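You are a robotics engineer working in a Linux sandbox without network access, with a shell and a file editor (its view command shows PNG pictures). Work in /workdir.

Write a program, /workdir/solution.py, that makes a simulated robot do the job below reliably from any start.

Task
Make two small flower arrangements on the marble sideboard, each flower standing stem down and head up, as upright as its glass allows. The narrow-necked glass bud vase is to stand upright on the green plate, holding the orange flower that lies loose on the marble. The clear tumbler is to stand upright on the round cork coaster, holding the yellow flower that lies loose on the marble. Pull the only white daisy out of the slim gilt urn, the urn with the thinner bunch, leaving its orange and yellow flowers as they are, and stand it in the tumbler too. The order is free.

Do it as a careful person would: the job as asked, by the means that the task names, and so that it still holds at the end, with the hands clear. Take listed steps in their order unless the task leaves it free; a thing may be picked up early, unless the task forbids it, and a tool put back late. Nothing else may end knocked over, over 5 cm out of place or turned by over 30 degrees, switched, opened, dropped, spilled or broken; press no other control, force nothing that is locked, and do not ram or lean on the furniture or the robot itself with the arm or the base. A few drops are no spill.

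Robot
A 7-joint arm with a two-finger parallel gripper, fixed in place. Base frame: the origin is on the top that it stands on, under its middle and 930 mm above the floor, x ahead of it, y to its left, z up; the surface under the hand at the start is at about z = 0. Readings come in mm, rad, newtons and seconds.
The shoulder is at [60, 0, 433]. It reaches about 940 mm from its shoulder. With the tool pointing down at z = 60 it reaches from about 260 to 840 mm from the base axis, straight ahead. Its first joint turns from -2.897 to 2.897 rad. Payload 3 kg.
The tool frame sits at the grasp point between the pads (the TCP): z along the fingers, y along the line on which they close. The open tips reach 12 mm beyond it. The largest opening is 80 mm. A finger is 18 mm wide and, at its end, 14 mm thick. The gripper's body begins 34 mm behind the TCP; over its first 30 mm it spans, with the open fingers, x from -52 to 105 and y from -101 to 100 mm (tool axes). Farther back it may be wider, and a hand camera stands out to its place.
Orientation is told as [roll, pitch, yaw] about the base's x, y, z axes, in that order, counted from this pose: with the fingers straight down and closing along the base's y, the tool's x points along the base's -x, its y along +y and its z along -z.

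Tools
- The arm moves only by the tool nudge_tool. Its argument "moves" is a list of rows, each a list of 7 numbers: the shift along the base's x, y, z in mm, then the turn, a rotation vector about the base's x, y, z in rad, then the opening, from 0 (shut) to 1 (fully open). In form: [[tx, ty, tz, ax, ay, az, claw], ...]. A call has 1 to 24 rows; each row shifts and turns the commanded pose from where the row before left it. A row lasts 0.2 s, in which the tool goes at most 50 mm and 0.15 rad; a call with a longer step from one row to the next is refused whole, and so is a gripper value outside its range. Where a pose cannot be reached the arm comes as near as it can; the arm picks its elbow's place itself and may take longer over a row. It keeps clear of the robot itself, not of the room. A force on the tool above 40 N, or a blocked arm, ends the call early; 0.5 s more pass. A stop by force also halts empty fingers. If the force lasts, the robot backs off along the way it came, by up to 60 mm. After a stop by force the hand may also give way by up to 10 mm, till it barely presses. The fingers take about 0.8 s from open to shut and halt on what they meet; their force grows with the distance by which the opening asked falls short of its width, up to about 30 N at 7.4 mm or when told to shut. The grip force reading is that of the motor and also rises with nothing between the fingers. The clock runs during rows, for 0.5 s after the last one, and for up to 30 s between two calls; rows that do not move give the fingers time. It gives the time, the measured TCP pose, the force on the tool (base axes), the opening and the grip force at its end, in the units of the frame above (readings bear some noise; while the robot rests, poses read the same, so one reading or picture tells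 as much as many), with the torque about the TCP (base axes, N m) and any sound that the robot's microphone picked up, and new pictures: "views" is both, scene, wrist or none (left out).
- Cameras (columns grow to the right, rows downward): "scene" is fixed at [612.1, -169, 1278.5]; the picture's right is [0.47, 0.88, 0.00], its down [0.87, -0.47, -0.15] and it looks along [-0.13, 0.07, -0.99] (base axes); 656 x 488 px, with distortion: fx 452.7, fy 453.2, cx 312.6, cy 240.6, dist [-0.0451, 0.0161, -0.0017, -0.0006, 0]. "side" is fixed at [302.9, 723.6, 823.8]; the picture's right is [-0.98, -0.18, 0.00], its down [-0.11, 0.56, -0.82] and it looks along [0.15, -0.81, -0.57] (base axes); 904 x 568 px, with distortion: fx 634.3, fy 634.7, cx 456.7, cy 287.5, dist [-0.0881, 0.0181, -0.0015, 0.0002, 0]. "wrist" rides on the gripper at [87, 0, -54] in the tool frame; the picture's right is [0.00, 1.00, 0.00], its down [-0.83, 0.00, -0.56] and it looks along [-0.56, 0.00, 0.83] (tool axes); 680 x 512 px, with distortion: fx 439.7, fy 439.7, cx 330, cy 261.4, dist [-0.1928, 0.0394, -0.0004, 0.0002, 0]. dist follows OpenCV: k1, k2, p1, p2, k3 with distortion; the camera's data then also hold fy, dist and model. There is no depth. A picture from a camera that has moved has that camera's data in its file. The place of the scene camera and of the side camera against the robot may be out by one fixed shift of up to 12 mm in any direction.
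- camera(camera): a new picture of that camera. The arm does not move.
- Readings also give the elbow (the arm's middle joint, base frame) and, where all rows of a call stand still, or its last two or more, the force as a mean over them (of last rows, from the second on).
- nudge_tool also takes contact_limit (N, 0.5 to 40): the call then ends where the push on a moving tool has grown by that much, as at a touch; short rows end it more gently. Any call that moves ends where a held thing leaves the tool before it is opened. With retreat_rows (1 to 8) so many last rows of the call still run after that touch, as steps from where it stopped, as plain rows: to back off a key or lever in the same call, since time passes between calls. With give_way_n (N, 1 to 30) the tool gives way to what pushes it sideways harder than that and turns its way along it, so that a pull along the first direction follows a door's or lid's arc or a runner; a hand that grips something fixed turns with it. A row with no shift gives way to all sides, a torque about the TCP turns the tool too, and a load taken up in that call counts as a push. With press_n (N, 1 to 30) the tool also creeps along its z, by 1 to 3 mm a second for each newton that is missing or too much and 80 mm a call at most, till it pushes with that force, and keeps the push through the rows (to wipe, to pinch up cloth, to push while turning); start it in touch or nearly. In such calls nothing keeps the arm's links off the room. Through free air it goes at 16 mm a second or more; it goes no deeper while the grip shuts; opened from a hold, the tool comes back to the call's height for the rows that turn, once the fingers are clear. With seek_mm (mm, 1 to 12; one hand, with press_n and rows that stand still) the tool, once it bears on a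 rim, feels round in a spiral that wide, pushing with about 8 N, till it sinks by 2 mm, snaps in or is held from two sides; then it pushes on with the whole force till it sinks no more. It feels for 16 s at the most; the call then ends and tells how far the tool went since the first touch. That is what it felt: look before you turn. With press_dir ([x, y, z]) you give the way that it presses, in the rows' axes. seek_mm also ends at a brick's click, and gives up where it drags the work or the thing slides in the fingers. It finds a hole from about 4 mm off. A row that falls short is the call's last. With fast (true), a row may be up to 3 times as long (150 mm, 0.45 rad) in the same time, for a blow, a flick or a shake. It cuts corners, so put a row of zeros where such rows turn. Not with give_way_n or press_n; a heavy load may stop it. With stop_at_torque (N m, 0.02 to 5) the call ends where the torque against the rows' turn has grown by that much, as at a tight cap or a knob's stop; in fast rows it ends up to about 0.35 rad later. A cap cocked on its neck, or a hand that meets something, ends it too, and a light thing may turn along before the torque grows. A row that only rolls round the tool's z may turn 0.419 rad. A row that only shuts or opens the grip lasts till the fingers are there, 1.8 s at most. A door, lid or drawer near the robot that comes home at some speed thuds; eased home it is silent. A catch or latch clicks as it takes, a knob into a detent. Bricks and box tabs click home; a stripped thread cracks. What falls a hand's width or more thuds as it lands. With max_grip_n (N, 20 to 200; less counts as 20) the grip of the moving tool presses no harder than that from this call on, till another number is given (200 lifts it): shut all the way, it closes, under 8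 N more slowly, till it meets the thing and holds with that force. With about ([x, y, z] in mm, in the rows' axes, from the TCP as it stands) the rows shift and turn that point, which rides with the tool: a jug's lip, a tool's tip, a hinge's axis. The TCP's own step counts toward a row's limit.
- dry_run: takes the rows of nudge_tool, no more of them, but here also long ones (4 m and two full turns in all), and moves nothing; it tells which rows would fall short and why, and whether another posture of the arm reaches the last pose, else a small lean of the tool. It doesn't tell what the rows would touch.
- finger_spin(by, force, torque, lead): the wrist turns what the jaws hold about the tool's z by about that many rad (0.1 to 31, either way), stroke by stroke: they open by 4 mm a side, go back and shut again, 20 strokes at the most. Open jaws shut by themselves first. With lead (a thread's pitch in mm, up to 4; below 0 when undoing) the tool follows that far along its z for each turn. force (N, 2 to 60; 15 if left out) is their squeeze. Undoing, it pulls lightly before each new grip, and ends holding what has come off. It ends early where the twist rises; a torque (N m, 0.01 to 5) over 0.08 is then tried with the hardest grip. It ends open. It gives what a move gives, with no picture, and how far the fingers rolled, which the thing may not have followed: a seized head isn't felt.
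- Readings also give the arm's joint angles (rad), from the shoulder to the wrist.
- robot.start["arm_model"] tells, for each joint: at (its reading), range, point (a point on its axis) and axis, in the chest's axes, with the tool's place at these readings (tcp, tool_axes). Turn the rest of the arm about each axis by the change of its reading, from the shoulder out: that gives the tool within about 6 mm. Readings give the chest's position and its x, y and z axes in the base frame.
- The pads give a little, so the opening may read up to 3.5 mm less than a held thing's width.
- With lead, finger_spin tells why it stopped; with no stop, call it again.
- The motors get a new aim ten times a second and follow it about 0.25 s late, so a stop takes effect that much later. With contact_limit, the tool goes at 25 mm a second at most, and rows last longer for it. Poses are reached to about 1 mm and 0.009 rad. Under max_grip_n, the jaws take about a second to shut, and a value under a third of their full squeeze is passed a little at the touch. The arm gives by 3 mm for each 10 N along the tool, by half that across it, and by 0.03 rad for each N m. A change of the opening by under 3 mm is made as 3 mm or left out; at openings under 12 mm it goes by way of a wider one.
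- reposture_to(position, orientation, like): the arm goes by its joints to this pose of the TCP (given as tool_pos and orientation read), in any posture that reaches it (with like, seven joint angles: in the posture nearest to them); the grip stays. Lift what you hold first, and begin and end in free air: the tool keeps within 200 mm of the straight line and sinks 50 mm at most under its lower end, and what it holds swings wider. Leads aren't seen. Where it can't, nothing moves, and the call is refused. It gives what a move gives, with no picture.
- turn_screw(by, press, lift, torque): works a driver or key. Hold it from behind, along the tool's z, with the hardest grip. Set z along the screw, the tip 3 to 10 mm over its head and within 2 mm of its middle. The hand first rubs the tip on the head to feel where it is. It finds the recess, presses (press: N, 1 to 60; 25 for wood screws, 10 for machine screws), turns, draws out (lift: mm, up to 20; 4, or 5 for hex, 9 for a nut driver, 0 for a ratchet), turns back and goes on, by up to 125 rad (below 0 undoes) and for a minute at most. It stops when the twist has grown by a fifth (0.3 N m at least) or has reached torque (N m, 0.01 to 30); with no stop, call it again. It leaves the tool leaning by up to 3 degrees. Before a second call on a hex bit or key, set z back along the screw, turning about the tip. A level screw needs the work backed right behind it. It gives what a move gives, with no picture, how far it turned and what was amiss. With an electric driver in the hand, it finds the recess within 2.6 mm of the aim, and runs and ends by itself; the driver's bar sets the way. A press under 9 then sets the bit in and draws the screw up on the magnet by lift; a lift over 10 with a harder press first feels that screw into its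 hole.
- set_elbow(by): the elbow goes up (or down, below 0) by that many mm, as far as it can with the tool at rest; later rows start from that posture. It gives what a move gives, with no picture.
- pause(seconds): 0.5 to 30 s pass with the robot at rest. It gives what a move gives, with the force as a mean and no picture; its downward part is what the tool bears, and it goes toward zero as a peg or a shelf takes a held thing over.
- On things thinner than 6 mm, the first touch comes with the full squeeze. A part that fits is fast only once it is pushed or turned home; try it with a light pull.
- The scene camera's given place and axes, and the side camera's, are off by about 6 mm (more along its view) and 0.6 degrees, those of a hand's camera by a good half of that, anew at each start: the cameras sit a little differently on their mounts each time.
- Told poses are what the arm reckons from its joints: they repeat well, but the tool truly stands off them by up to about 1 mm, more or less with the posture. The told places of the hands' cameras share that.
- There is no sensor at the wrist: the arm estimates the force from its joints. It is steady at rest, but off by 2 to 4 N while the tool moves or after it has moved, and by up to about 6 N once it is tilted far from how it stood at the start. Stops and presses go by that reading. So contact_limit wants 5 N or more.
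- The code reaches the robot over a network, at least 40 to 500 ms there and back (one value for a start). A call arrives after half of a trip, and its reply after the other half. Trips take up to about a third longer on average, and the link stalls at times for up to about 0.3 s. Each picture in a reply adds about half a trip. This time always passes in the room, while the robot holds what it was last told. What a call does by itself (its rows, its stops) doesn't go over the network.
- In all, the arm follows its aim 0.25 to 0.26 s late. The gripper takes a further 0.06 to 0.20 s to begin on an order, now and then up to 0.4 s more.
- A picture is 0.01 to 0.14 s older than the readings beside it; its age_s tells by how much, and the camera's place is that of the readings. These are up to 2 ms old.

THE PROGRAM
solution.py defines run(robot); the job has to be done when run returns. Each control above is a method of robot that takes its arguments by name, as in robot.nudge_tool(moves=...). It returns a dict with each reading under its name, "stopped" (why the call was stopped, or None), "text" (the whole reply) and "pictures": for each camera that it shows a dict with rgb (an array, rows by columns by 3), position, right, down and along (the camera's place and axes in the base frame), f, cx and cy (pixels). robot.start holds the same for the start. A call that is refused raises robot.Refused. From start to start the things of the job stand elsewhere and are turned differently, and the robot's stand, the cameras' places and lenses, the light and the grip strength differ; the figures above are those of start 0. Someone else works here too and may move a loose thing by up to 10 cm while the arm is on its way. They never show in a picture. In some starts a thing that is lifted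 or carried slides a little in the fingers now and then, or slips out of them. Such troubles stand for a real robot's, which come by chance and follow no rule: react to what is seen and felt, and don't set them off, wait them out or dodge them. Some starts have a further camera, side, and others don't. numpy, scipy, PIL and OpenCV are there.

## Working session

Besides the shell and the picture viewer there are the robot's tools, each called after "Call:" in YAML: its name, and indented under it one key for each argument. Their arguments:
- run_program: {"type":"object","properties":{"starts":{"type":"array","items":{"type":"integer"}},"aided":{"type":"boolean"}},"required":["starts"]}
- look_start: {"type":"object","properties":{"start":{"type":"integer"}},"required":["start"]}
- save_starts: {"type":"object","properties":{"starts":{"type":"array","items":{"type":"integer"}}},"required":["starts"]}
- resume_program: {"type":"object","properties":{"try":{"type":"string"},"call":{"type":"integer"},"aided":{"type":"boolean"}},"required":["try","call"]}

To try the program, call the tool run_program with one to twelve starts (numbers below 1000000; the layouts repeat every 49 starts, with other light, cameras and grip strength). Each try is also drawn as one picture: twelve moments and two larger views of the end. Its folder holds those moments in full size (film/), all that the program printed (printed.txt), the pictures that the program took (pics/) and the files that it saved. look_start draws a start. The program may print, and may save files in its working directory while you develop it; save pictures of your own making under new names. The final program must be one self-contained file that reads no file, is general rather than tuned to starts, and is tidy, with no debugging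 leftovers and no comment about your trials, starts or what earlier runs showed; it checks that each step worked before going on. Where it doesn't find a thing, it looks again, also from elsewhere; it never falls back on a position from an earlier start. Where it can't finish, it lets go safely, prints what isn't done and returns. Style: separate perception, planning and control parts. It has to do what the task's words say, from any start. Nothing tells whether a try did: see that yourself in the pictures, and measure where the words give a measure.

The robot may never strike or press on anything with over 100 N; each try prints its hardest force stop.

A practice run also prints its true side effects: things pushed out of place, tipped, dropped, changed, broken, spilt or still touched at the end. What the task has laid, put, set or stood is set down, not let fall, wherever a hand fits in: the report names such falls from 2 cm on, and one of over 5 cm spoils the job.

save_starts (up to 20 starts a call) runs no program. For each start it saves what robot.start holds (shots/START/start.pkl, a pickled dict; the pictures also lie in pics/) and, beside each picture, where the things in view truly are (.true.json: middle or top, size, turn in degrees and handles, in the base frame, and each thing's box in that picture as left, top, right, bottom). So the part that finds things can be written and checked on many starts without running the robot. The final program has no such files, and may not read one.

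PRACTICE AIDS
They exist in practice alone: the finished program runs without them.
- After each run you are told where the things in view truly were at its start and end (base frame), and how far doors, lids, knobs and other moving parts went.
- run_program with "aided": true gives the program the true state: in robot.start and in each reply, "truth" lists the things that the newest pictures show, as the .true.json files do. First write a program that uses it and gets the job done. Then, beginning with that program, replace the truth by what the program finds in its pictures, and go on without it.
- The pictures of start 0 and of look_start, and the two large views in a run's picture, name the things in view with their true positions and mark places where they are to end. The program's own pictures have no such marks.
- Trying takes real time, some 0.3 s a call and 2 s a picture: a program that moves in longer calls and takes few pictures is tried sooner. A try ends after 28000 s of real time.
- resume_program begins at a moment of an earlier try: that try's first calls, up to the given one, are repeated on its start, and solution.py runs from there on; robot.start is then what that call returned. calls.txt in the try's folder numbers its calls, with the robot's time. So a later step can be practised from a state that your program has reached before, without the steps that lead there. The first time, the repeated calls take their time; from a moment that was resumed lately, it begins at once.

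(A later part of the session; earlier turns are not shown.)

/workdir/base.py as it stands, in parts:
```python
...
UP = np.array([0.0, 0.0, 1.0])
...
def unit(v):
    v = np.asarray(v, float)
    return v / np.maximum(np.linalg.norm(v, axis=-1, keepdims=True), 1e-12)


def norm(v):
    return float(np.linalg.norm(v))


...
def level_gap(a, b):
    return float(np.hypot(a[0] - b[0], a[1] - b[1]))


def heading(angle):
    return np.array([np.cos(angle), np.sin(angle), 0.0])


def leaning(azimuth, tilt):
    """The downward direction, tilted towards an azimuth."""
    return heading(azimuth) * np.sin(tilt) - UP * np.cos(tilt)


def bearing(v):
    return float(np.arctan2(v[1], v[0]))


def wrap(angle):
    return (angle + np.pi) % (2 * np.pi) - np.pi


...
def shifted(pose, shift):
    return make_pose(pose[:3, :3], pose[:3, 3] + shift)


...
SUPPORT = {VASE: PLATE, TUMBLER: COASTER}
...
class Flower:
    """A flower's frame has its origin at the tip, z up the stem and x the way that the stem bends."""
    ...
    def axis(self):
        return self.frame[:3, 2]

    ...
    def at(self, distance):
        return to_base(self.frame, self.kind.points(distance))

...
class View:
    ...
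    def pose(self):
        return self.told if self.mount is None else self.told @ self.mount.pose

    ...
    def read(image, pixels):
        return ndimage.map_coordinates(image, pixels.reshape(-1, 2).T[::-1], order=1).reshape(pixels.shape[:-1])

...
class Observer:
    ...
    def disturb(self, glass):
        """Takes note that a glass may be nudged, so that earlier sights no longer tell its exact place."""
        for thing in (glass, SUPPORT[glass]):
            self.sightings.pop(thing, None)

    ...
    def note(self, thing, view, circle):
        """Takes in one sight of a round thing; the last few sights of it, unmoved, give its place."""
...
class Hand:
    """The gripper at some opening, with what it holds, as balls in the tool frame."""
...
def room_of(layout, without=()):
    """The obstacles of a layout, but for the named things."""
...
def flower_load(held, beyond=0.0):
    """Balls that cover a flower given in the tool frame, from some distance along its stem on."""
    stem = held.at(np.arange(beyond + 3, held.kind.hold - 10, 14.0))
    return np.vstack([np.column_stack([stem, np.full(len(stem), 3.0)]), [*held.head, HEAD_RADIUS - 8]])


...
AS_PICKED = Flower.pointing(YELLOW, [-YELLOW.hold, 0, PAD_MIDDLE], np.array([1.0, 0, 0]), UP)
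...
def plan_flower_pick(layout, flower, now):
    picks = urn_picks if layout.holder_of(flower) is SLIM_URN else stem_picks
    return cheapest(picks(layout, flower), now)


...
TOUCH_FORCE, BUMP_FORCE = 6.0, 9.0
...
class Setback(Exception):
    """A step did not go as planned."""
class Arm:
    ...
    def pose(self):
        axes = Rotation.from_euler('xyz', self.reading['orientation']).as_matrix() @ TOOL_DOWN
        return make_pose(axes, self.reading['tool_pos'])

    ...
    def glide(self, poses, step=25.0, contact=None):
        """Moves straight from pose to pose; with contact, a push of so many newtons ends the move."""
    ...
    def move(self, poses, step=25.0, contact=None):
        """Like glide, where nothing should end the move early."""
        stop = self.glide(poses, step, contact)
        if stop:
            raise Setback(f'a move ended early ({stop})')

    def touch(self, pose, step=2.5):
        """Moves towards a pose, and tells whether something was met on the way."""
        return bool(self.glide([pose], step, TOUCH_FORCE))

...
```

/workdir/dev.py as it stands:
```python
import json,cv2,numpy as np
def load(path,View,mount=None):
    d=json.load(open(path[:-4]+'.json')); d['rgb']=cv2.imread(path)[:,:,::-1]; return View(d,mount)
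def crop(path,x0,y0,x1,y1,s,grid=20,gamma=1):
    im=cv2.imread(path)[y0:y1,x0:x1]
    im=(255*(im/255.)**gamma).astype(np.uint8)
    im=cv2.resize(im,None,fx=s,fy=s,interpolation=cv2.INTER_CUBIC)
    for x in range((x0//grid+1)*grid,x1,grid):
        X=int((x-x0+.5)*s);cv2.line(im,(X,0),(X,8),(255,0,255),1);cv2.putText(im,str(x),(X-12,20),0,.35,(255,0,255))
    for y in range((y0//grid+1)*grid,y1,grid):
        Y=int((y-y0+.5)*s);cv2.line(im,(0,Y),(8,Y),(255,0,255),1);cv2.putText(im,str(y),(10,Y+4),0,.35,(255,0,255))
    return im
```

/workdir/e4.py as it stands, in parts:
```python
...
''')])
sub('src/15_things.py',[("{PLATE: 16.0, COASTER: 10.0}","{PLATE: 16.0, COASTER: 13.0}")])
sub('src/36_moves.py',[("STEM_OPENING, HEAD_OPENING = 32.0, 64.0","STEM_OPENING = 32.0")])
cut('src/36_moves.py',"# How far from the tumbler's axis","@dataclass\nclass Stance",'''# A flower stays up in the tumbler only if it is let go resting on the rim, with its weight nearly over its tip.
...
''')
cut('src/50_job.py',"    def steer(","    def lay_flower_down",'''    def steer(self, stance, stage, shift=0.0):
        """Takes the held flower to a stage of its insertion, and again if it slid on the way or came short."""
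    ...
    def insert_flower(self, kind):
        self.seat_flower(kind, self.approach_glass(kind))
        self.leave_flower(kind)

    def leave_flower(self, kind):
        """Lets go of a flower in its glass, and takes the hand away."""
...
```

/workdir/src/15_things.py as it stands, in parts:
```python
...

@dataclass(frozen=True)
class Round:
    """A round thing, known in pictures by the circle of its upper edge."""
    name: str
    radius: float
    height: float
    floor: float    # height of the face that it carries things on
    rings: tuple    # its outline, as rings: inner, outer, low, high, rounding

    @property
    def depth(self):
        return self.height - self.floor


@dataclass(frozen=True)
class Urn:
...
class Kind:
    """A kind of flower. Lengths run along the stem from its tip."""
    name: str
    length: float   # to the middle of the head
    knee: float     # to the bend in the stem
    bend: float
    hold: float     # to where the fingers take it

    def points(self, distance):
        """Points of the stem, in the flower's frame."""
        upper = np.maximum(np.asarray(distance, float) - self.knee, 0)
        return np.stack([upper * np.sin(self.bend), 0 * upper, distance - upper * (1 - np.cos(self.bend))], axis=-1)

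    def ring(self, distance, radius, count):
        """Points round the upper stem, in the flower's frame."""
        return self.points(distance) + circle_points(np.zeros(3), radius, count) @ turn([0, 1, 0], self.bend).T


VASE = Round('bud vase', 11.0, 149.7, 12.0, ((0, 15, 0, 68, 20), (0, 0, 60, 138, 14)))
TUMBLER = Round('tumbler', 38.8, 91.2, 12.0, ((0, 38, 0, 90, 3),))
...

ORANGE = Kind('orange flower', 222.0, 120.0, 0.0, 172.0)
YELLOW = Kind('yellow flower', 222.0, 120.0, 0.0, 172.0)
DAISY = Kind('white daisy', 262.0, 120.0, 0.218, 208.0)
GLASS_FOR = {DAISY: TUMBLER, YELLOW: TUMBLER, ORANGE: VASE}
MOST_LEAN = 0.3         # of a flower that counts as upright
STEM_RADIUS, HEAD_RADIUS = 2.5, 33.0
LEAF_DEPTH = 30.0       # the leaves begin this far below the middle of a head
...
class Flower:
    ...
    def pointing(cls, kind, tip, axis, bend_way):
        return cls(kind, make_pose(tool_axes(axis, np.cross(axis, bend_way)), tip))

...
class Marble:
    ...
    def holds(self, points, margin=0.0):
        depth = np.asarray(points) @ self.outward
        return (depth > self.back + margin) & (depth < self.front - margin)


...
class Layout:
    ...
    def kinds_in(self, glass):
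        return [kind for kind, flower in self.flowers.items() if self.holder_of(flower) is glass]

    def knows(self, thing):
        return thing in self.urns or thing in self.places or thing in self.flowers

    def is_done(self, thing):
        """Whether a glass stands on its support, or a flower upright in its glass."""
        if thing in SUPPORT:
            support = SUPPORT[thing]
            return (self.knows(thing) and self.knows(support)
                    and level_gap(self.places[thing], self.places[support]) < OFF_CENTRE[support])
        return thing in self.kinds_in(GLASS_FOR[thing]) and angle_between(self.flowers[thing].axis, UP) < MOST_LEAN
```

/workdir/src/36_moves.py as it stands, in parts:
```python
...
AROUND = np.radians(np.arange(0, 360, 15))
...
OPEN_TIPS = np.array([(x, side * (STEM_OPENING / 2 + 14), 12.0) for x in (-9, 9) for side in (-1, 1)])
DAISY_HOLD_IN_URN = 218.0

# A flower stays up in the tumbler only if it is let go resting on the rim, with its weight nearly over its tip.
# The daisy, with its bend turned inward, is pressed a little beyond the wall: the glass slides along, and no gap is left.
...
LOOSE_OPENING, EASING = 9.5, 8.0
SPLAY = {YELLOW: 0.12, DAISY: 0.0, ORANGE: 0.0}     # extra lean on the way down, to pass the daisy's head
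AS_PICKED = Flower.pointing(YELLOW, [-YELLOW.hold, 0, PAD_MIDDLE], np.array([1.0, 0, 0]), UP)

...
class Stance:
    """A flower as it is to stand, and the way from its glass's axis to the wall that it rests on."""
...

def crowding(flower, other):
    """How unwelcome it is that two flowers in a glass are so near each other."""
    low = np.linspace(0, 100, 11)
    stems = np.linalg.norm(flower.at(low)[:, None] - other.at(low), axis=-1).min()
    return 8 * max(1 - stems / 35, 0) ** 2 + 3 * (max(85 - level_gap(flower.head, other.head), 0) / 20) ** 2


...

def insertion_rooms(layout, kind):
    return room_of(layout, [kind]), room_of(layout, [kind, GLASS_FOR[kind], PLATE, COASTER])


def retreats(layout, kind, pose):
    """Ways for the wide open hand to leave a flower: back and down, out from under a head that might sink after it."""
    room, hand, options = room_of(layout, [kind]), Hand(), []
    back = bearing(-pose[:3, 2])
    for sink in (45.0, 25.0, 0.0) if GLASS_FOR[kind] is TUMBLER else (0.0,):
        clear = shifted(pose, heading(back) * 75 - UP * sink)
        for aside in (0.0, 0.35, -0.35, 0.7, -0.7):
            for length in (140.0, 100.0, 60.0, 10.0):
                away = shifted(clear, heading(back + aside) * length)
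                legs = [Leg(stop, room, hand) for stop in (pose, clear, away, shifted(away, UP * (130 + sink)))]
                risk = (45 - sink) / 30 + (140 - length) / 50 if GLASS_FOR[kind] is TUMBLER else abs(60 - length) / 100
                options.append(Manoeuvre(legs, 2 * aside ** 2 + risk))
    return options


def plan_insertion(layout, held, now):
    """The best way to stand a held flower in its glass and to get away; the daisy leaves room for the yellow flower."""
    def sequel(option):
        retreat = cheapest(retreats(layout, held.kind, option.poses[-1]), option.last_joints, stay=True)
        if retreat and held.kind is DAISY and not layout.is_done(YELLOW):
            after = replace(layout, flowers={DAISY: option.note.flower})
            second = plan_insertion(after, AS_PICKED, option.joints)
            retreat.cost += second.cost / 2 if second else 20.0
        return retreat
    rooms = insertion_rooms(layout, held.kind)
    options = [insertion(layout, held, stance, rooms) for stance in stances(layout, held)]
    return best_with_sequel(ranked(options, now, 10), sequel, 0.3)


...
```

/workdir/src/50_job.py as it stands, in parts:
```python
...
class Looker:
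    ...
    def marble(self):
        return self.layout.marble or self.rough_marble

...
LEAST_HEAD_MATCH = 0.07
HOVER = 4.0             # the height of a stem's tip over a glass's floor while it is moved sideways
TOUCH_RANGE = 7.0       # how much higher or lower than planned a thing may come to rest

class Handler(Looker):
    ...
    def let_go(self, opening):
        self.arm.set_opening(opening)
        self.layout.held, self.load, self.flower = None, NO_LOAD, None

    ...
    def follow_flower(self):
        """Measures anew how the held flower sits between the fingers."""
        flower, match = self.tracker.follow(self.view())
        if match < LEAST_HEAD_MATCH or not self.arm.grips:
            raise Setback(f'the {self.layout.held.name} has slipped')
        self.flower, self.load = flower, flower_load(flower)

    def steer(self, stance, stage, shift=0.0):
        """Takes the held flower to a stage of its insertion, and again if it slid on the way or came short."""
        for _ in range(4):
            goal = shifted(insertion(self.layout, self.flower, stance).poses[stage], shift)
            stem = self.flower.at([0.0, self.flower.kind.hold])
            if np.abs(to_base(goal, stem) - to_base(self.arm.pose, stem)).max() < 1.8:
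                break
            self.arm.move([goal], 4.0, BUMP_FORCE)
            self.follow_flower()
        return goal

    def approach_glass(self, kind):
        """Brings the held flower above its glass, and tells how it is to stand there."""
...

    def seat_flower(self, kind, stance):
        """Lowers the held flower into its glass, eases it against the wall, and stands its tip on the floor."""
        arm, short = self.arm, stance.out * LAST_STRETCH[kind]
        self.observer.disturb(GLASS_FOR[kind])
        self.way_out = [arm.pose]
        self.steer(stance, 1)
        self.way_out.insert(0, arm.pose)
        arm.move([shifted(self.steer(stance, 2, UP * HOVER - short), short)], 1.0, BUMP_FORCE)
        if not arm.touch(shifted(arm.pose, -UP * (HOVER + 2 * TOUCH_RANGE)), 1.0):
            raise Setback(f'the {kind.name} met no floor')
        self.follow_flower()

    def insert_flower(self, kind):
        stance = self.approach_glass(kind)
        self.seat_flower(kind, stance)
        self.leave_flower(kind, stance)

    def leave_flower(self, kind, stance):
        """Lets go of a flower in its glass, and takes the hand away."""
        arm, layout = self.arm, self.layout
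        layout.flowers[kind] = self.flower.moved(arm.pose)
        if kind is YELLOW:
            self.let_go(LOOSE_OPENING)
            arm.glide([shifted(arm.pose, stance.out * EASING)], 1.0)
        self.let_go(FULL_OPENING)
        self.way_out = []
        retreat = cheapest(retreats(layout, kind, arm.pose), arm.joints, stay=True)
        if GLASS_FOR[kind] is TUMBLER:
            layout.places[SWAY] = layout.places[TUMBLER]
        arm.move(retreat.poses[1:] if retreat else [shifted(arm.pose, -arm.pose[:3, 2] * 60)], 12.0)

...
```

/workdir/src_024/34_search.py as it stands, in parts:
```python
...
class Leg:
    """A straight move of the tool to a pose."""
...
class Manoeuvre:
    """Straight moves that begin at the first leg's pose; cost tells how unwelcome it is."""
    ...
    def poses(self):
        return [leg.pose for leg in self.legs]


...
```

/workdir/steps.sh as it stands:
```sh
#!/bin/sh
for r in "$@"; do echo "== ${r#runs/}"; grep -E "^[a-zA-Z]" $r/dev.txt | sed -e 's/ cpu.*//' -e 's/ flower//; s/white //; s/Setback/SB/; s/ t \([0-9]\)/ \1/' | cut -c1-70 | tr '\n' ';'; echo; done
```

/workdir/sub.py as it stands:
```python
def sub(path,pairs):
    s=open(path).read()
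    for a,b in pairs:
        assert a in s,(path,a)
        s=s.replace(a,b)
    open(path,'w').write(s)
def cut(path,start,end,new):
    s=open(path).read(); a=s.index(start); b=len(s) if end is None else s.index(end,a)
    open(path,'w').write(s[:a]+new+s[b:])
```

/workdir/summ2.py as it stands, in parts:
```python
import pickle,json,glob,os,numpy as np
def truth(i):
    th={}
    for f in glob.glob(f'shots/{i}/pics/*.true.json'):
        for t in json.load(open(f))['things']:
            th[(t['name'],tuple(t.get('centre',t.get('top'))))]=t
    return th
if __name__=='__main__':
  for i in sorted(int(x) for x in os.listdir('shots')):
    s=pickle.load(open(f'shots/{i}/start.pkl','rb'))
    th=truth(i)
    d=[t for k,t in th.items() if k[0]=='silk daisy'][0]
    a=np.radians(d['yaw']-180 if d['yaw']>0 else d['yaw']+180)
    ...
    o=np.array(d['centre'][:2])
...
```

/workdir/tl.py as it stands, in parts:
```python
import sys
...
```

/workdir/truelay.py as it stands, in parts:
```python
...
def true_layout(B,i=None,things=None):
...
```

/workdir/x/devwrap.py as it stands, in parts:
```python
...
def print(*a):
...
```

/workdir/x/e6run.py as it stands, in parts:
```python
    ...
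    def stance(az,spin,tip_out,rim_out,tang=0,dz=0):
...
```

```bash
cd /workdir && python tl.py runs/025_start6 0 1100 | grep -E "igold.*tilt 4[3-9]" | cut -c1-110 | head -4; echo; python tl.py runs/022_start2 0 1100 | grep -E "igold.*tilt 4[2-9]" | cut -c1-150 | head -4; echo;  python tl.py runs/024_start3 0 1100 | sed 's/ turn [-0-9.A-Za-z]*//g' | tail -3 | cut -c1-150;  python tl.py runs/024_start2 0 1100 | sed 's/ turn [-0-9.A-Za-z]*//g' | grep -E "locate" | cut -c1-150 | tail -22; ./steps.sh runs/024_start2
```

```text
83 follow_flower           t347 glass [-1.3 -4.7] 0 | igold r 47 az -105 z 112 tilt 44 turn -163.0
84 surveys<search          t360 glass [-1.3 -4.7] 0 | igold r 47 az -105 z 112 tilt 44 turn -163.0
85 surveys<search          t361 glass [-1.3 -4.7] 0 | igold r 47 az -105 z 112 tilt 44 turn -163.0
86 surveys<search          t365 glass [-1.3 -4.7] 0 | igold r 47 az -105 z 112 tilt 44 turn -163.0

46 follow_flower<insert_fl t297 glass [-0.7  4.3] 0 | daisy r 13 az 58 z 155 tilt 9 turn -79.0 | igold r 46 az -105 z 111 tilt 43 turn -15.0
47 look<locate             t312 glass [-0.7  4.3] 0 | daisy r 12 az 59 z 155 tilt 9 turn -79.0 | igold r 46 az -105 z 111 tilt 43 turn -14.0
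48 look<locate             t320 glass [-0.9  3.8] 0 | daisy r 12 az 59 z 155 tilt 9 turn -79.0 | igold r 46 az -105 z 111 tilt 43 turn -14.0
49 look<study              t328 glass [-1.4  3.2] 0 | daisy r 12 az 59 z 155 tilt 9 turn -79.0 | igold r 46 az -105 z 111 tilt 43 turn -14.0

179 look<locate            t1081 glass [-0.4  0.2] 0 | igold r 38 az -105 z 132 tilt 7
180 look<locate            t1084 glass [-0.6  0.3] 0 | igold r 38 az -105 z 132 tilt 7
181 look<locate            t1091 glass [-0.6  0.3] 0 | igold r 38 az -105 z 132 tilt 7
6 look<locate              t40 glass [ 8.4 -5.5] 0
7 look<locate              t44 glass [-0.5  2.2] 0
8 look<locate              t53 glass [1.9 0.3] 0
13 look<locate             t92 glass [-0.5  1. ] 0
14 look<locate             t96 glass [-0.5  1. ] 0
19 look<locate             t126 glass [-1.1  0.5] 0
20 look<locate             t134 glass [-0.2  0.6] 0
25 look<locate             t164 glass [-0.4  1.1] 0
31 look<locate             t208 glass [-1.2 -2.5] 0 | igold r 37 az -107 z 132 tilt 4
32 look<locate             t215 glass [-1.9 -2. ] 0 | igold r 37 az -107 z 132 tilt 4
38 look<locate             t259 glass [-1.8 -0.1] 0 | daisy r 53 az -56 z 319 tilt 54 | igold r 37 az -107 z 132 tilt 4
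46 look<locate             t303 glass [1.5 6.7] 0 | daisy r 81 az -67 z 107 tilt 40 | igold r 44 az 155 z 110 tilt 42
47 look<locate             t309 glass [0.8 5.4] 0 | daisy r 81 az -67 z 107 tilt 40 | igold r 44 az 155 z 110 tilt 42
59 look<locate             t388 glass [-0.1  4.3] 0 | daisy r 81 az -67 z 107 tilt 40 | igold r 44 az 155 z 110 tilt 42
60 look<locate             t396 glass [-2.5  3.6] 0 | daisy r 81 az -67 z 107 tilt 40 | igold r 44 az 155 z 110 tilt 42
72 look<locate             t471 glass [-2.6  3.7] 0 | daisy r 81 az -67 z 107 tilt 40 | igold r 44 az 155 z 110 tilt 42
73 look<locate             t478 glass [-2.6  3.6] 0 | daisy r 81 az -67 z 107 tilt 40 | igold r 44 az 155 z 110 tilt 42
78 look<locate             t507 glass [-2.5  3.6] 0 | daisy r 81 az -67 z 107 tilt 40 | igold r 44 az 155 z 110 tilt 42
85 look<locate             t551 glass [-2.5  3.6] 0 | daisy r 81 az -67 z 107 tilt 40 | igold r 44 az 155 z 110 tilt 42
86 look<locate             t559 glass [-2.5  3.6] 0 | daisy r 81 az -67 z 107 tilt 40 | igold r 44 az 155 z 110 tilt 42
== 024_start2
search  1;pick_glass bud vase 32;place_glass bud vase 68;pick_glass tumbler 85;place_glass tumbler 110;inspect tumbler 123;pick_flower yellow 134;insert_flower yellow 157;inspect tumbler 202;pick_flower daisy 215;insert_flower daisy 251;inspect tumbler 299;SB: not seen in the tumbler: daisy.;search  324;inspect tumbler 383;SB: not seen in the tumbler: daisy.;search  410;inspect bud vase 464;pick_flower orange 478;insert_flower orange 502;inspect bud vase 547;go_to_lookout  561;Not done: the yellow does not stand upright in the tumbler; the daisy ;END 568.8;
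```

```bash
cd /workdir && awk '$2>=310 && $2<=314' runs/022_start2/calls.txt; awk '$2>=360 && $2<=362' runs/025_start6/calls.txt
```

```text
154 311.1 s reposture_to
155 312.2 s nudge_tool
209 360.9 s nudge_tool
```

Call:
resume_program:
  try: "022_start2"
  call: 155

```text
start 2: the program ran to its end; ended at 314 s after 1 calls; force stops 0; side effects: spare flower leans, it doesn't stand upright; picture: runs/033_start2/film.png
truly, at the start (base frame, mm): spare silk marigold middle [364.0, -315.0, 13.0], turned 135.0 degrees; bud vase top [245.0, -445.0, 12.0], turned 155.0 degrees; bud vase middle [245.0, -445.0, 75.0], turned 155.0 degrees; side plate top [588.0, -462.0, 6.0], turned 44.0 degrees; tumbler middle [509.0, -668.0, 46.0], turned -55.0 degrees; coaster top [366.0, -622.0, 6.0], turned 179.0 degrees; silk daisy middle [38.0, -299.0, 319.0], turned 135.0 degrees; tumbler top [509.0, -668.0, 12.0], turned -55.0 degrees; spare silk marigold middle [279.0, -230.0, 13.0], turned 135.0 degrees
truly, at the end (base frame, mm): spare silk marigold middle [364.0, -315.0, 13.0], turned 135.0 degrees; bud vase top [589.0, -463.0, 18.0], turned -155.0 degrees; bud vase middle [589.0, -463.0, 81.0], turned -155.0 degrees; side plate top [588.0, -462.0, 6.0], turned 44.0 degrees; tumbler middle [366.0, -624.0, 52.0], turned -54.0 degrees; coaster top [367.0, -622.0, 6.0], turned 179.0 degrees; silk daisy middle [372.0, -614.0, 155.0], turned -79.0 degrees; tumbler top [366.0, -624.0, 18.0], turned -54.0 degrees; spare silk marigold middle [354.0, -668.0, 111.0], turned -14.0 degrees; silk marigold middle [118.0, -367.0, 288.0], turned 135.0 degrees; silk marigold middle [130.0, -365.0, 251.0], turned 135.0 degrees; silk marigold middle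 [128.0, -329.0, 289.0], turned 135.0 degrees; silk marigold middle [101.0, -398.0, 251.0], turned 135.0 degrees; silk marigold middle [78.0, -421.0, 282.0], turned 135.0 degrees; silk marigold middle [104.0, -287.0, 251.0], turned 135.0 degrees; silk marigold middle [56.0, -437.0, 254.0], turned 135.0 degrees
truly, parts that move: drawer key turns from 0 (shut) to 90 (open) degrees: -0 at the start, -0 to -0 on the way, -0 at the end; silver drawer slides from 0 (shut) to 400 (open) mm: 0 at the start, 0 to 0 on the way, 0 at the end; silver drawer ring turns from 0 (shut) to 120 (open) degrees: 0 at the start, 0 to 0 on the way, 0 at the end; candle drawer ring turns from 0 (shut) to 120 (open) degrees: 0 at the start, 0 to 0 on the way, 0 at the end
```

```bash
cd /workdir && cat > t17.py <<'EOF'
from ds import *
import sys
for r in sys.argv[1:]:
    L=lg.read(r)
    for i,e in enumerate(L):
        if e['held']=='yellow flower' and 'seat' in e['label']:
            s=''
            for ee in (L[i-1],e):
                f=B.Flower(B.YELLOW,ee['pose']@ee['flower']); c=ee['places']['tumbler']; out=B.unit((f.at(79)-c)*[1,1,0]); side=np.cross(B.UP,out)
                s+=' | r %.1f lean %.2f lat %.2f'%((f.tip-c)@out,np.degrees(f.axis@out),np.degrees(f.axis@side))
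            fing=np.degrees(B.wrap(B.bearing(e['pose'][:3,2])-B.bearing(out)))
            after=[(t.get('tilt')) for ee in L[i+1:i+7] if not ee['held'] for t in ee['things'] if 'spare' in t['name'] and 'centre' in t and B.level_gap(np.array(t['centre']),c)<80]
            print(r[5:],round(e['t']),s,'fing %.0f'%fing,after[-1:])
EOF
python t17.py runs/027_* runs/031_*; cat src/34_search.py | sed -n 1,227p | grep -n "^def \|^class \|^[A-Z]"
```

```text
027_start0 276  | r 27.1 lean 2.96 lat -0.13 | r 33.2 lean 2.69 lat 0.13 fing 136 [3]
027_start0 462  | r 27.5 lean 2.63 lat 0.14 | r 34.4 lean 2.70 lat 0.11 fing 136 [3]
027_start3 275  | r 26.7 lean 3.05 lat 0.09 | r 34.6 lean 2.51 lat -0.26 fing 134 []
027_start3 597  | r 27.4 lean 2.80 lat -0.37 | r 33.3 lean 2.82 lat 0.27 fing 137 [40]
027_start4 314  | r 27.3 lean 2.97 lat 0.03 | r 34.3 lean 2.72 lat 0.10 fing 135 [3]
027_start7 460  | r 26.0 lean 3.07 lat -0.17 | r 35.2 lean 2.60 lat -0.23 fing 180 [4]
027_start8 318  | r 26.0 lean 3.03 lat 0.24 | r 34.4 lean 2.69 lat -0.33 fing 134 [3]
027_start9 300  | r 27.8 lean 2.64 lat 0.46 | r 33.8 lean 2.81 lat -0.12 fing 134 [3]
031_start13 239  | r 27.2 lean 1.65 lat -0.08 | r 28.4 lean 2.36 lat 0.09 fing 110 [5]
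031_start17 270  | r 26.5 lean 2.07 lat -0.08 | r 29.3 lean 2.02 lat -0.04 fing 109 [5]
6:class Leg:
14:class Manoeuvre:
27:LEAST_ARM_GAP, LEAST_HAND_GAP, LEAST_JOINT_MARGIN, LEAST_BEND = 12.0, 3.0, 0.08, 0.68
28:GOOD_ENOUGH = 0.2
29:JOINT_WEIGHT = np.array([1.0, 1.0, 0.8, 0.8, 0.5, 0.5, 0.3])
32:def tightness(gap, wanted, least):
37:def hand_cost(gap):
41:def stretch_cost(bend):
45:def posture_cost(track, room, hand):
53:def rehearse(legs, joints, budget):
71:def least_cost(manoeuvre):
80:def ranked(manoeuvres, now, count=1, stay=False):
110:def cheapest(manoeuvres, now, stay=False):
114:def best_with_sequel(options, sequel_of, fair_cost=1.0):
127:class Transit:
210:def find_way(start, goal, room, hand, marble=None):
219:def short_hops(way):
```

```bash
cd /workdir && cp -r src src_031 && python - <<'EOF'
from sub import *
cut('src/36_moves.py','# A flower stays up in the tumbler only','AS_PICKED =','''
@dataclass(frozen=True)
class Seat:
    """How a flower is brought to rest in its glass. Radii count towards the wall that it leans on."""
    tip_radius: float
    lean: float
    way_in: tuple       # the tip's radius above the glass, low in it, and before the last slow stretch


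# The straight yellow flower stays up by the tumbler's wall if no gap is left there: it is eased a little beyond it.
# The daisy's bent stem is steady only across the tumbler, with its tip in the floor's far corner and its bend down.
SEATS = {ORANGE: Seat(0.0, 0.0, (0.0, 0.0, 0.0)),
         YELLOW: Seat(34.0, 0.05, (12.0, 20.0, 27.0)),
         DAISY: Seat(-30.5, 0.68, (-4.0, -25.0, -29.0))}
''')
cut('src/36_moves.py','def crowding(','def insertion_rooms(','''def crowding(layout, flower):
    """How unwelcome it is that a flower in the tumbler is so near to the other one, or to the vase."""
    low, cost = np.linspace(0, 100, 11), 0.0
    for other in (layout.flowers[kind] for kind in layout.kinds_in(TUMBLER)):
        stems = np.linalg.norm(flower.at(low)[:, None] - other.at(low), axis=-1).min()
        cost += 20 * max(1 - stems / 28, 0) ** 2 + 3 * (max(95 - level_gap(flower.head, other.head), 0) / 20) ** 2
    if layout.knows(VASE):
        cost += 6 * max(1 - level_gap(flower.head, layout.places[VASE]) / 260, 0) ** 2
    return cost + 4 * (not layout.marble.holds(flower.head, 60))


def stances(layout, held):
    """The ways in which a held flower may stand in its glass; the yellow one best with the pads square to the wall."""
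    kind, glass, seat = held.kind, GLASS_FOR[held.kind], SEATS[held.kind]
    floor = layout.places[glass] + UP * glass.floor
    fingers = bearing(held.frame[2, :2])
    found = []
    for azimuth in AROUND:
        out = heading(azimuth)
        tip, axis = floor + out * seat.tip_radius, -leaning(azimuth + np.pi, seat.lean)
        for spin in AROUND[::3] if kind is YELLOW else [fingers]:
            flower = Flower.pointing(kind, tip, axis, heading(azimuth + spin - fingers))
            cost = crowding(layout, flower) if glass is TUMBLER else 0.0
            found.append(Stance(flower, out, cost + 1.5 * np.sin(spin) ** 2 * (kind is YELLOW)))
    return found


def insertion(layout, held, stance, rooms=None):
    """Legs: the tip above the glass, low in it, hovering over its floor, and at its place."""
    kind, seat = held.kind, SEATS[held.kind]
    room, open_room = rooms or insertion_rooms(layout, kind)
    down = stance.flower.frame @ np.linalg.inv(held.frame)
    above, low, hovering = (shifted(down, stance.out * (radius - seat.tip_radius) + UP * height)
                            for radius, height in zip(seat.way_in, (GLASS_FOR[kind].depth + 24, 14.0, HOVER)))
    full, upper = Hand(5.0, flower_load(held), True), Hand(5.0, flower_load(held, kind.hold))
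    legs = [Leg(above, open_room, full), Leg(low, open_room, full), Leg(hovering, room, upper), Leg(down, room, upper)]
    return Manoeuvre(legs, stance.cost, stance)


''')
cut('src/36_moves.py','def retreats(','def plan_insertion(','''def retreats(layout, kind, pose):
    """Ways for the wide open hand to leave a flower; the yellow one back and down, out from under a head that might sink."""
    room, hand, options = room_of(layout, [kind]), Hand(), []
    back = -pose[:3, 2]
    if kind is not YELLOW:
        clear = shifted(pose, back * 75)
        return [Manoeuvre([Leg(stop, room, hand) for stop in (pose, clear, shifted(clear, UP * rise))], (130 - rise) / 60)
                for rise in (130.0, 90.0, 50.0)]
    for sink in (45.0, 25.0, 0.0):
        clear = shifted(pose, heading(bearing(back)) * 75 - UP * sink)
        for aside in (0.0, 0.35, -0.35, 0.7, -0.7):
            for length in (140.0, 100.0, 60.0, 10.0):
                away = shifted(clear, heading(bearing(back) + aside) * length)
                legs = [Leg(stop, room, hand) for stop in (pose, clear, away, shifted(away, UP * (130 + sink)))]
                options.append(Manoeuvre(legs, 2 * aside ** 2 + (45 - sink) / 30 + (140 - length) / 50))
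    return options


''')
sub('src/36_moves.py',[('DAISY_HOLD_IN_URN = 218.0\n','DAISY_HOLD_IN_URN = 218.0\nHOVER = 4.0     # the height of a stem\'s tip over a glass\'s floor while it is moved sideways\n')])
sub('src/50_job.py',[("HOVER = 4.0             # the height of a stem's tip over a glass's floor while it is moved sideways\n",''),
('def steer(self, stance, stage, shift=0.0):','def steer(self, stance, stage):'),
('shifted(insertion(self.layout, self.flower, stance).poses[stage], shift)','insertion(self.layout, self.flower, stance).poses[stage]'),
('''            self.follow_flower()
        return goal
''','''            self.follow_flower()
'''),
('''        stance = self.approach_glass(kind)
        self.seat_flower(kind, stance)
        self.leave_flower(kind, stance)

    def leave_flower(self, kind, stance):''','''        self.seat_flower(kind, self.approach_glass(kind))
        self.leave_flower(kind)

    def leave_flower(self, kind):'''),
('''        if kind is YELLOW:
            self.let_go(LOOSE_OPENING)
            arm.glide([shifted(arm.pose, stance.out * EASING)], 1.0)
''',''),
])
cut('src/50_job.py','    def seat_flower(','    def insert_flower(','''    def seat_flower(self, kind, stance):
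        """Lowers the held flower into its glass, eases it against the wall, and stands its tip on the floor."""
        arm = self.arm
        self.observer.disturb(GLASS_FOR[kind])
        for stage in (1, 2):
            self.way_out.insert(0, arm.pose)
            self.steer(stance, stage)
        down = insertion(self.layout, self.flower, stance).poses[-1]
        if kind is DAISY:   # so slanting a stem would turn in the fingers before the floor is felt
            arm.move([down], 1.0, BUMP_FORCE)
        else:
            arm.move([shifted(down, UP * HOVER)], 1.0, BUMP_FORCE)
            if not arm.touch(shifted(down, -UP * 2 * TOUCH_RANGE), 1.0):
                raise Setback(f'the {kind.name} met no floor')
        self.follow_flower()

''')
sub('src/15_things.py',[('''    hold: float     # to where the fingers take it
''','''    hold: float     # to where the fingers take it
    most_lean: float    # at which it counts as standing well in its glass
'''),("120.0, 0.0, 172.0)\nYELLOW","120.0, 0.0, 172.0, 0.3)\nYELLOW"),("120.0, 0.0, 172.0)\nDAISY","120.0, 0.0, 172.0, 0.3)\nDAISY"),("0.218, 208.0)","0.218, 208.0, 0.77)"),
('MOST_LEAN = 0.3         # of a flower that counts as upright\n',''),('< MOST_LEAN','< thing.most_lean')])
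EOF
grep -n "MOST_LEAN" src/*; ./build.sh; sed -n 1,126p src/34_search.py; sed -n 1,60p ds.py
```

```text
# =============================================================================
# Planning: choosing a posture and a way to it
# =============================================================================

@dataclass
class Leg:
    """A straight move of the tool to a pose."""
    pose: np.ndarray
    room: Room
    hand: Hand


@dataclass
class Manoeuvre:
    """Straight moves that begin at the first leg's pose; cost tells how unwelcome it is."""
    legs: list
    cost: float = 0.0
    note: object = None
    joints: np.ndarray = None       # the posture to begin in, once chosen
    last_joints: np.ndarray = None

    @property
    def poses(self):
        return [leg.pose for leg in self.legs]


LEAST_ARM_GAP, LEAST_HAND_GAP, LEAST_JOINT_MARGIN, LEAST_BEND = 12.0, 3.0, 0.08, 0.68
GOOD_ENOUGH = 0.2
JOINT_WEIGHT = np.array([1.0, 1.0, 0.8, 0.8, 0.5, 0.5, 0.3])


def tightness(gap, wanted, least):
    """A cost that grows as a gap falls below the wanted one, and is infinite below the least."""
    return np.where(gap < least, np.inf, (np.maximum(wanted - gap, 0) / (wanted - least)) ** 2)


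def hand_cost(gap):
    return 4 * tightness(gap, 30.0, LEAST_HAND_GAP)


def stretch_cost(bend):
    return 3 * tightness(bend, 1.1, LEAST_BEND)


def posture_cost(track, room, hand):
    """The worst costs along a track (steps, n, 7): of the arm, the hand, the joints' ends and the stretch."""
    arm_gap, hand_gap = (gap.reshape(track.shape[:2]).min(0) for gap in clearance(track.reshape(-1, 7), room, hand))
    return np.array([4 * tightness(arm_gap, 55.0, LEAST_ARM_GAP), hand_cost(hand_gap),
                     3 * tightness(joint_margin(track).min(0), 0.4, LEAST_JOINT_MARGIN),
                     stretch_cost(track[..., 3].min(0))])


def rehearse(legs, joints, budget):
    """The cost of the legs from each of some postures, and the postures at their end.

    A posture is given up as soon as it costs more than its budget.
    """
    worst = posture_cost(joints[None], legs[0].room, legs[0].hand)
    last = joints.copy()
    for before, leg in zip(legs, legs[1:]):
        alive = np.flatnonzero(worst.sum(0) < budget)
        if not len(alive):
            break
        track, miss = follow(last[alive], poses_between(before.pose, leg.pose, 25.0, 0.15))
        worst[:, alive] = np.maximum(worst[:, alive], posture_cost(track, leg.room, leg.hand))
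        worst[0, alive[miss > 1.5]] = np.inf
        last[alive] = track[-1]
    return np.where(worst.sum(0) < budget, worst.sum(0), np.inf), last


def least_cost(manoeuvre):
    """A lower bound on a manoeuvre's cost, from the poses of the hand alone."""
    cost = manoeuvre.cost + float(stretch_cost(min(greatest_bend(pose) for pose in manoeuvre.poses)))
    if not np.isfinite(cost):
        return cost
    gap = min(hand_clearance(to_base(leg.pose, leg.hand.balls[:, :3]), leg.room, leg.hand) for leg in manoeuvre.legs)
    return cost + float(hand_cost(gap))


def ranked(manoeuvres, now, count=1, stay=False):
    """The cheapest manoeuvres that the arm can do, each with its posture; with stay, from the posture now.

    The search ends when no manoeuvre that is left can be markedly cheaper.
    """
    queue = [(m.cost, False, k) for k, m in enumerate(manoeuvres)]
    heapq.heapify(queue)
    best = []
    while queue:
        bound, bounded, k = heapq.heappop(queue)
        limit = best[count - 1].cost if len(best) >= count else np.inf
        if not bound < limit - GOOD_ENOUGH:
            break
        option = manoeuvres[k]
        if not bounded:
            heapq.heappush(queue, (least_cost(option), True, k))
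            continue
        joints = now[None] if stay else postures(option.legs[0].pose)
        if not len(joints):
            continue
        cost = option.cost + 0.25 * np.linalg.norm((joints - now) * JOINT_WEIGHT, axis=1)
        cost += 0 if stay else 0.1 * joints[:, 2] ** 2
        effort, last = rehearse(option.legs, joints, limit - cost)
        pick = int(np.argmin(cost + effort))
        if np.isfinite(effort[pick]):
            best.append(Manoeuvre(option.legs, (cost + effort)[pick], option.note, joints[pick], last[pick]))
            best.sort(key=lambda m: m.cost)
    return best[:count]


def cheapest(manoeuvres, now, stay=False):
    return next(iter(ranked(manoeuvres, now, 1, stay)), None)


def best_with_sequel(options, sequel_of, fair_cost=1.0):
    """Of some ranked manoeuvres, the one that costs least together with what has to follow it, at that cost."""
    best, least = None, np.inf
    for option in options:
        if option.cost + fair_cost >= least:
            break
        sequel = sequel_of(option)
        if sequel is not None and option.cost + sequel.cost < least:
            least = option.cost + sequel.cost
            best = replace(option, cost=least)
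    return best


import base as B, numpy as np, cv2, glob, pickle, time, lg
from dev import load
from truelay import true_layout
np.set_printoptions(precision=1,suppress=True,linewidth=220)
def shot_view(i,cam='scene'):
    s=pickle.load(open(f'shots/{i}/start.pkl','rb')); v=B.View(s['pictures'][cam]); return v.without(B.robot_outline(np.array(s['joint angles']),80))
def view(e,mount=None):
    v=load(e['file'],B.View,(mount or B.Mount()) if e['camera']=='wrist' else None)
    if 'joints' in e: q=e['joints']
    else:
        P=B.postures(e['pose']); q=P[np.argmin(np.abs(P[:,2])+0.3*np.abs(P[:,4]))]
    return v.without(B.robot_outline(q,e['opening']))
RUNS=['runs/017_start%d'%i for i in range(1,7)]+['runs/016_start1','runs/016_start2']
def num(r): return int(r.split('start')[1])
SURV=[r for r in sorted(glob.glob('runs/018_start*'),key=num)]+RUNS[:6]
def survey_views(r,mount=None):
    log=lg.read(r); seen={}
    for e in log:
        if e['label'][:5] in('looko','scene') and e['label'] not in seen: seen[e['label']]=e
    return [view(e,mount) for e in seen.values()]
def true_mount(r):
    m=B.Mount(); m.error=pickle.load(open('mounts.pkl','rb'))[r]; m.pose=m.correction(m.error); return m
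def show(v,gain=170,gamma=1.0):
    return (255*np.clip(v.rgb*gain/255,0,1)**gamma).astype(np.uint8)[:,:,::-1].copy()
def dots(im,v,pts,col=(255,0,255),s=1,off=(0,0)):
    for p in v.project(np.atleast_2d(pts)): cv2.circle(im,tuple(((p-off+.5)*s).astype(int)),1,col,-1)
def zoom(v,centre,half,size=460,gamma=1.0):
    c=v.project(centre); h=int(half/v.mm_per_pixel(centre)); im=show(v,gamma=gamma); off=c.astype(int)-h
    im=cv2.copyMakeBorder(im,900,900,900,900,0)[off[1]+900:off[1]+900+2*h,off[0]+900:off[0]+900+2*h]; s=size/(2*h)
    return cv2.resize(im,(size,size),interpolation=cv2.INTER_CUBIC),dict(s=s,off=off)
def layout_of(e):
    T={t.name:t for t in B.THINGS+(B.SWAY,)}
    return B.Layout(B.Marble(*e['marble']),{T[k]:v for k,v in e['urns'].items()},{T[k]:v for k,v in e['places'].items()},{T[k]:B.Flower(T[k],v) for k,v in e['flowers'].items()})
def obs(e):
    o=B.Observer(); o.layout=layout_of(e); o.mount.error=e['mount']; o.mount.pose=o.mount.correction(e['mount']); return o
def leg_gaps(m): return [round(float(B.hand_clearance(B.to_base(l.pose,l.hand.balls[:,:3]),l.room,l.hand))) for l in m.legs]
```

```bash
cd /workdir && cat truelay.py | head -40; cat > t18.py <<'EOF'
from ds import *
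import sys
L=lg.read('runs/027_start0'); HD=B.Flower(B.DAISY,[e for e in L if e['held']=='white daisy' and e['flower'] is not None][2]['flower'])
now=[e for e in L if e['held']=='white daisy'][2]['joints']
def done_layout(i):
    lay=true_layout(i)
    for g,s in B.SUPPORT.items(): lay.places[g]=lay.places[s]+B.UP*s.floor
    lay.flowers.pop(B.DAISY,None); return lay
if __name__=='__main__':
  for i in eval(sys.argv[1]):
    lay=done_layout(i); c=lay.places[B.TUMBLER]; a0=B.bearing(c); t=time.time(); D=lambda v: np.degrees(B.wrap(B.bearing(v)-a0))
    p=B.plan_insertion(lay,HD,now); s=f'{i} r {np.hypot(*c[:2]):.0f} t {time.time()-t:.1f} '
    if p:
        s+='D %.1f az %.0f '%(p.cost,D(p.note.out)); lay.flowers[B.DAISY]=p.note.flower
        k=B.plan_flower_pick(lay,lay.flowers[B.YELLOW],now); s+='pick %s '%(k and round(k.cost,1)); lay.flowers.pop(B.YELLOW)
        q=B.plan_insertion(lay,B.AS_PICKED,p.joints)
        if q:
            s+='Y %.1f az %.0f fing %.0f '%(q.cost,D(q.note.out),np.degrees(B.wrap(B.bearing(q.poses[-1][:3,2])-B.bearing(q.note.out)))); lay.flowers[B.YELLOW]=q.note.flower
        else: s+='Y NONE '
        k=B.plan_flower_pick(lay,lay.flowers[B.ORANGE],now); s+='pick %s '%(k and round(k.cost,1)); lay.flowers.pop(B.ORANGE)
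        o=B.plan_insertion(lay,B.Flower(B.ORANGE,B.AS_PICKED.frame),now); s+='O %s'%(o and round(o.cost,1))
    else: s+='D NONE'
    print(s,flush=True)
EOF
(timeout 560 python t18.py "range(0,25)" > o1.txt 2>&1 &  timeout 560 python t18.py "range(25,49)" > o2.txt 2>&1; wait); cat o1.txt o2.txt
```

```text
from summ2 import truth
import numpy as np
def true_layout(B,i=None,things=None):
    th=list(truth(i).values()) if things is None else things
    d=[t for t in th if t['name']=='silk daisy' and np.hypot(*t['centre'][:2])<450][0]
    a=np.radians(d['yaw']-180 if d['yaw']>0 else d['yaw']+180); a=np.round(a/(np.pi/4))*np.pi/4
    F=B.make_pose(B.turn(B.UP,a),[*d['centre'][:2],0]); tb=lambda p:B.to_base(F,p)
    out=F[:3,1]; L=B.Layout(B.Marble(out,tb([0,392,0])@out))
    L.urns={B.SLIM_URN:tb([38,-28,0]),B.FULL_URN:tb([884,88,0])}
    for t in th:
        for n,k in (('bud vase',B.VASE),('tumbler',B.TUMBLER),('side plate',B.PLATE),('coaster',B.COASTER)):
            if t['name']==n: L.places[k]=B.at_height(t.get('centre',t.get('top')),0)
    ax=B.unit(F[:3,:3]@[0,224,20])
    L.flowers={B.YELLOW:B.Flower.pointing(B.YELLOW,tb([122,105,2.5]),ax,-B.UP),B.ORANGE:B.Flower.pointing(B.ORANGE,tb([242,105,2.5]),ax,-B.UP)}
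    tip=tb([25,-20,184]);L.flowers[B.DAISY]=B.Flower.pointing(B.DAISY,tip,B.unit(F[:3,:3]@[-.013,.01,1]),F[:3,:3]@B.heading(np.radians(142)))
    return L,F
Traceback (most recent call last):
  File "/workdir/t18.py", line 11, in <module>
    lay=done_layout(i); c=lay.places[B.TUMBLER]; a0=B.bearing(c); t=time.time(); D=lambda v: np.degrees(B.wrap(B.bearing(v)-a0))
  File "/workdir/t18.py", line 6, in done_layout
    lay=true_layout(i)
  File "/workdir/truelay.py", line 5, in true_layout
    d=[t for t in th if t['name']=='silk daisy' and np.hypot(*t['centre'][:2])<450][0]
      ~~~~~~~~~~~~~~~~~~~~~~~~~~~~~~~~~~~~~~~~~~~~~~~~~~~~~~~~~~~~~~~~~~~~~~~~~~~~~^^^
IndexError: list index out of range
Traceback (most recent call last):
  File "/workdir/t18.py", line 11, in <module>
    lay=done_layout(i); c=lay.places[B.TUMBLER]; a0=B.bearing(c); t=time.time(); D=lambda v: np.degrees(B.wrap(B.bearing(v)-a0))
  File "/workdir/t18.py", line 6, in done_layout
    lay=true_layout(i)
  File "/workdir/truelay.py", line 5, in true_layout
    d=[t for t in th if t['name']=='silk daisy' and np.hypot(*t['centre'][:2])<450][0]
      ~~~~~~~~~~~~~~~~~~~~~~~~~~~~~~~~~~~~~~~~~~~~~~~~~~~~~~~~~~~~~~~~~~~~~~~~~~~~~^^^
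IndexError: list index out of range
```

```bash
cd /workdir && sed -i 's/lay=true_layout(i)$/lay=true_layout(B,i)[0]/' t18.py; (timeout 560 python t18.py "range(0,25)" > o1.txt 2>&1 &  timeout 560 python t18.py "range(25,49)" > o2.txt 2>&1; wait); cat o1.txt o2.txt
```

```text
0 r 678 t 4.3 D 0.9 az -107 pick 0.4 Y 1.5 az 148 fing -180 pick 0.5 O 1.1
1 r 730 t 2.2 D 0.8 az -116 pick 0.3 Y 1.5 az 154 fing -180 pick 0.2 O 1.0
2 r 722 t 1.9 D 0.4 az -135 pick 0.4 Y 1.1 az 135 fing -180 pick 0.2 O 1.0
3 r 529 t 1.0 D 0.6 az 11 pick 3.1 Y 1.3 az 131 fing 180 pick 0.8 O 1.4
4 r 840 t 2.4 D 5.2 az 163 pick 3.1 Y 7.1 az -92 fing 135 pick 0.8 O 1.3
5 r 658 t 1.8 D 0.7 az -100 pick 0.4 Y 1.2 az 140 fing -180 pick 0.2 O 1.0
6 r 666 t 0.3 D 0.3 az -111 pick 0.4 Y 0.8 az 129 fing 180 pick 0.2 O 1.0
7 r 701 t 2.5 D 0.4 az -133 pick 0.4 Y 0.3 az 122 fing -180 pick 0.2 O 1.0
8 r 724 t 1.9 D 0.4 az -134 pick 0.4 Y 0.6 az 136 fing 180 pick 0.2 O 1.0
9 r 698 t 3.2 D 0.8 az -106 pick 0.4 Y 1.4 az 149 fing -180 pick 0.2 O 1.0
10 r 698 t 2.8 D 0.7 az -108 pick 0.4 Y 1.6 az -33 fing 0 pick 0.2 O 1.0
11 r 726 t 1.7 D 0.7 az -116 pick 0.4 Y 0.9 az 154 fing -180 pick 0.3 O 0.9
12 r 612 t 1.1 D 0.4 az -109 pick 0.4 Y 0.5 az 131 fing 180 pick 0.2 O 1.0
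13 r 640 t 3.0 D 0.6 az -129 pick 3.1 Y 1.4 az 141 fing 180 pick 0.8 O 1.3
14 r 744 t 3.0 D 1.1 az -106 pick 0.4 Y 1.6 az 164 fing 180 pick 0.2 O 0.9
15 r 711 t 2.0 D 0.5 az -133 pick 0.4 Y 0.4 az 122 fing -180 pick 0.2 O 1.0
16 r 810 t 1.5 D 0.9 az -123 pick 0.4 Y 1.2 az 162 fing 180 pick 0.2 O 1.0
17 r 747 t 2.0 D 0.3 az -135 pick 0.3 Y 0.6 az 135 fing 180 pick 0.2 O 1.0
18 r 721 t 1.4 D 0.5 az -131 pick 0.4 Y 1.1 az 139 fing -180 pick 0.2 O 1.0
19 r 730 t 1.8 D 0.5 az -124 pick 0.4 Y 1.2 az 131 fing -180 pick 0.2 O 1.0
20 r 673 t 0.3 D 0.3 az -129 pick 0.4 Y 0.3 az 126 fing 180 pick 0.2 O 1.0
21 r 597 t 0.3 D 0.4 az -175 pick 0.8 Y 0.4 az 95 fing -180 pick 1.7 O 3.5
22 r 783 t 9.3 D 1.9 az -76 pick 0.4 Y 3.2 az -151 fing 135 pick 0.2 O 1.0
23 r 683 t 0.8 D 0.5 az -101 pick 0.4 Y 1.1 az 154 fing -180 pick 0.2 O 0.9
24 r 664 t 4.0 D 1.6 az -96 pick 0.4 Y 2.7 az 159 fing 180 pick 2.5 O 0.9
25 r 613 t 1.3 D 0.5 az -104 pick 3.1 Y 0.6 az 136 fing 180 pick 0.8 O 1.5
26 r 662 t 1.2 D 0.4 az -107 pick 0.4 Y 0.7 az 118 fing -180 pick 0.2 O 1.0
27 r 719 t 3.0 D 0.6 az -120 pick 0.4 Y 1.0 az 135 fing -180 pick 0.2 O 1.0
28 r 699 t 3.6 D 1.0 az -106 pick 0.4 Y 1.7 az -31 fing 0 pick 0.2 O 1.0
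29 r 713 t 1.7 D 0.6 az -116 pick 0.4 Y 0.9 az 154 fing -180 pick 0.2 O 0.9
30 r 723 t 1.2 D 0.9 az -116 pick 0.4 Y 1.2 az 154 fing -180 pick 0.2 O 0.9
31 r 721 t 1.7 D 0.4 az -150 pick 0.4 Y 0.3 az 120 fing -180 pick 0.2 O 1.0
32 r 621 t 4.3 D 1.1 az -118 pick 0.4 Y 1.8 az 152 fing -180 pick 0.2 O 0.9
33 r 644 t 3.2 D 0.6 az -103 pick 3.1 Y 0.9 az 137 fing 180 pick 0.8 O 1.4
34 r 608 t 8.6 D 1.2 az -73 pick 3.1 Y 2.4 az -178 fing 135 pick 0.8 O 1.3
35 r 706 t 2.1 D 0.7 az -116 pick 0.4 Y 1.0 az 154 fing -180 pick 0.2 O 0.9
36 r 697 t 1.2 D 0.5 az -116 pick 0.4 Y 0.4 az 124 fing -180 pick 0.2 O 1.0
37 r 698 t 1.8 D 0.6 az -119 pick 0.4 Y 1.5 az 151 fing -180 pick 0.2 O 1.0
38 r 711 t 2.1 D 0.4 az -133 pick 0.4 Y 0.3 az 122 fing -180 pick 0.2 O 1.0
39 r 711 t 1.7 D 0.5 az -118 pick 0.4 Y 1.1 az 152 fing -180 pick 0.2 O 0.9
40 r 633 t 2.0 D 0.6 az -128 pick 3.1 Y 0.7 az 112 fing -180 pick 0.8 O 1.6
41 r 616 t 0.9 D 0.7 az 7 pick 0.4 Y 1.0 az 112 fing -180 pick 0.2 O 1.0
42 r 590 t 15.0 D 2.0 az -72 pick 3.1 Y 3.6 az -177 fing 135 pick 0.8 O 1.3
43 r 719 t 4.0 D 1.1 az -76 pick 0.3 Y 1.9 az -166 fing 135 pick 0.2 O 1.0
44 r 742 t 2.2 D 0.8 az -116 pick 0.4 Y 1.0 az 154 fing -180 pick 0.2 O 0.9
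45 r 689 t 0.5 D 0.2 az -120 pick 0.3 Y 0.3 az 120 fing 180 pick 0.2 O 1.0
46 r 707 t 3.7 D 0.8 az -105 pick 0.4 Y 1.3 az 150 fing -180 pick 0.2 O 1.0
47 r 619 t 0.5 D 0.5 az -80 pick 2.9 Y 0.7 az 145 fing 180 pick 0.3 O 1.2
48 r 714 t 0.3 D 0.3 az -135 pick 2.9 Y 0.7 az 135 fing -180 pick 0.3 O 1.1
```

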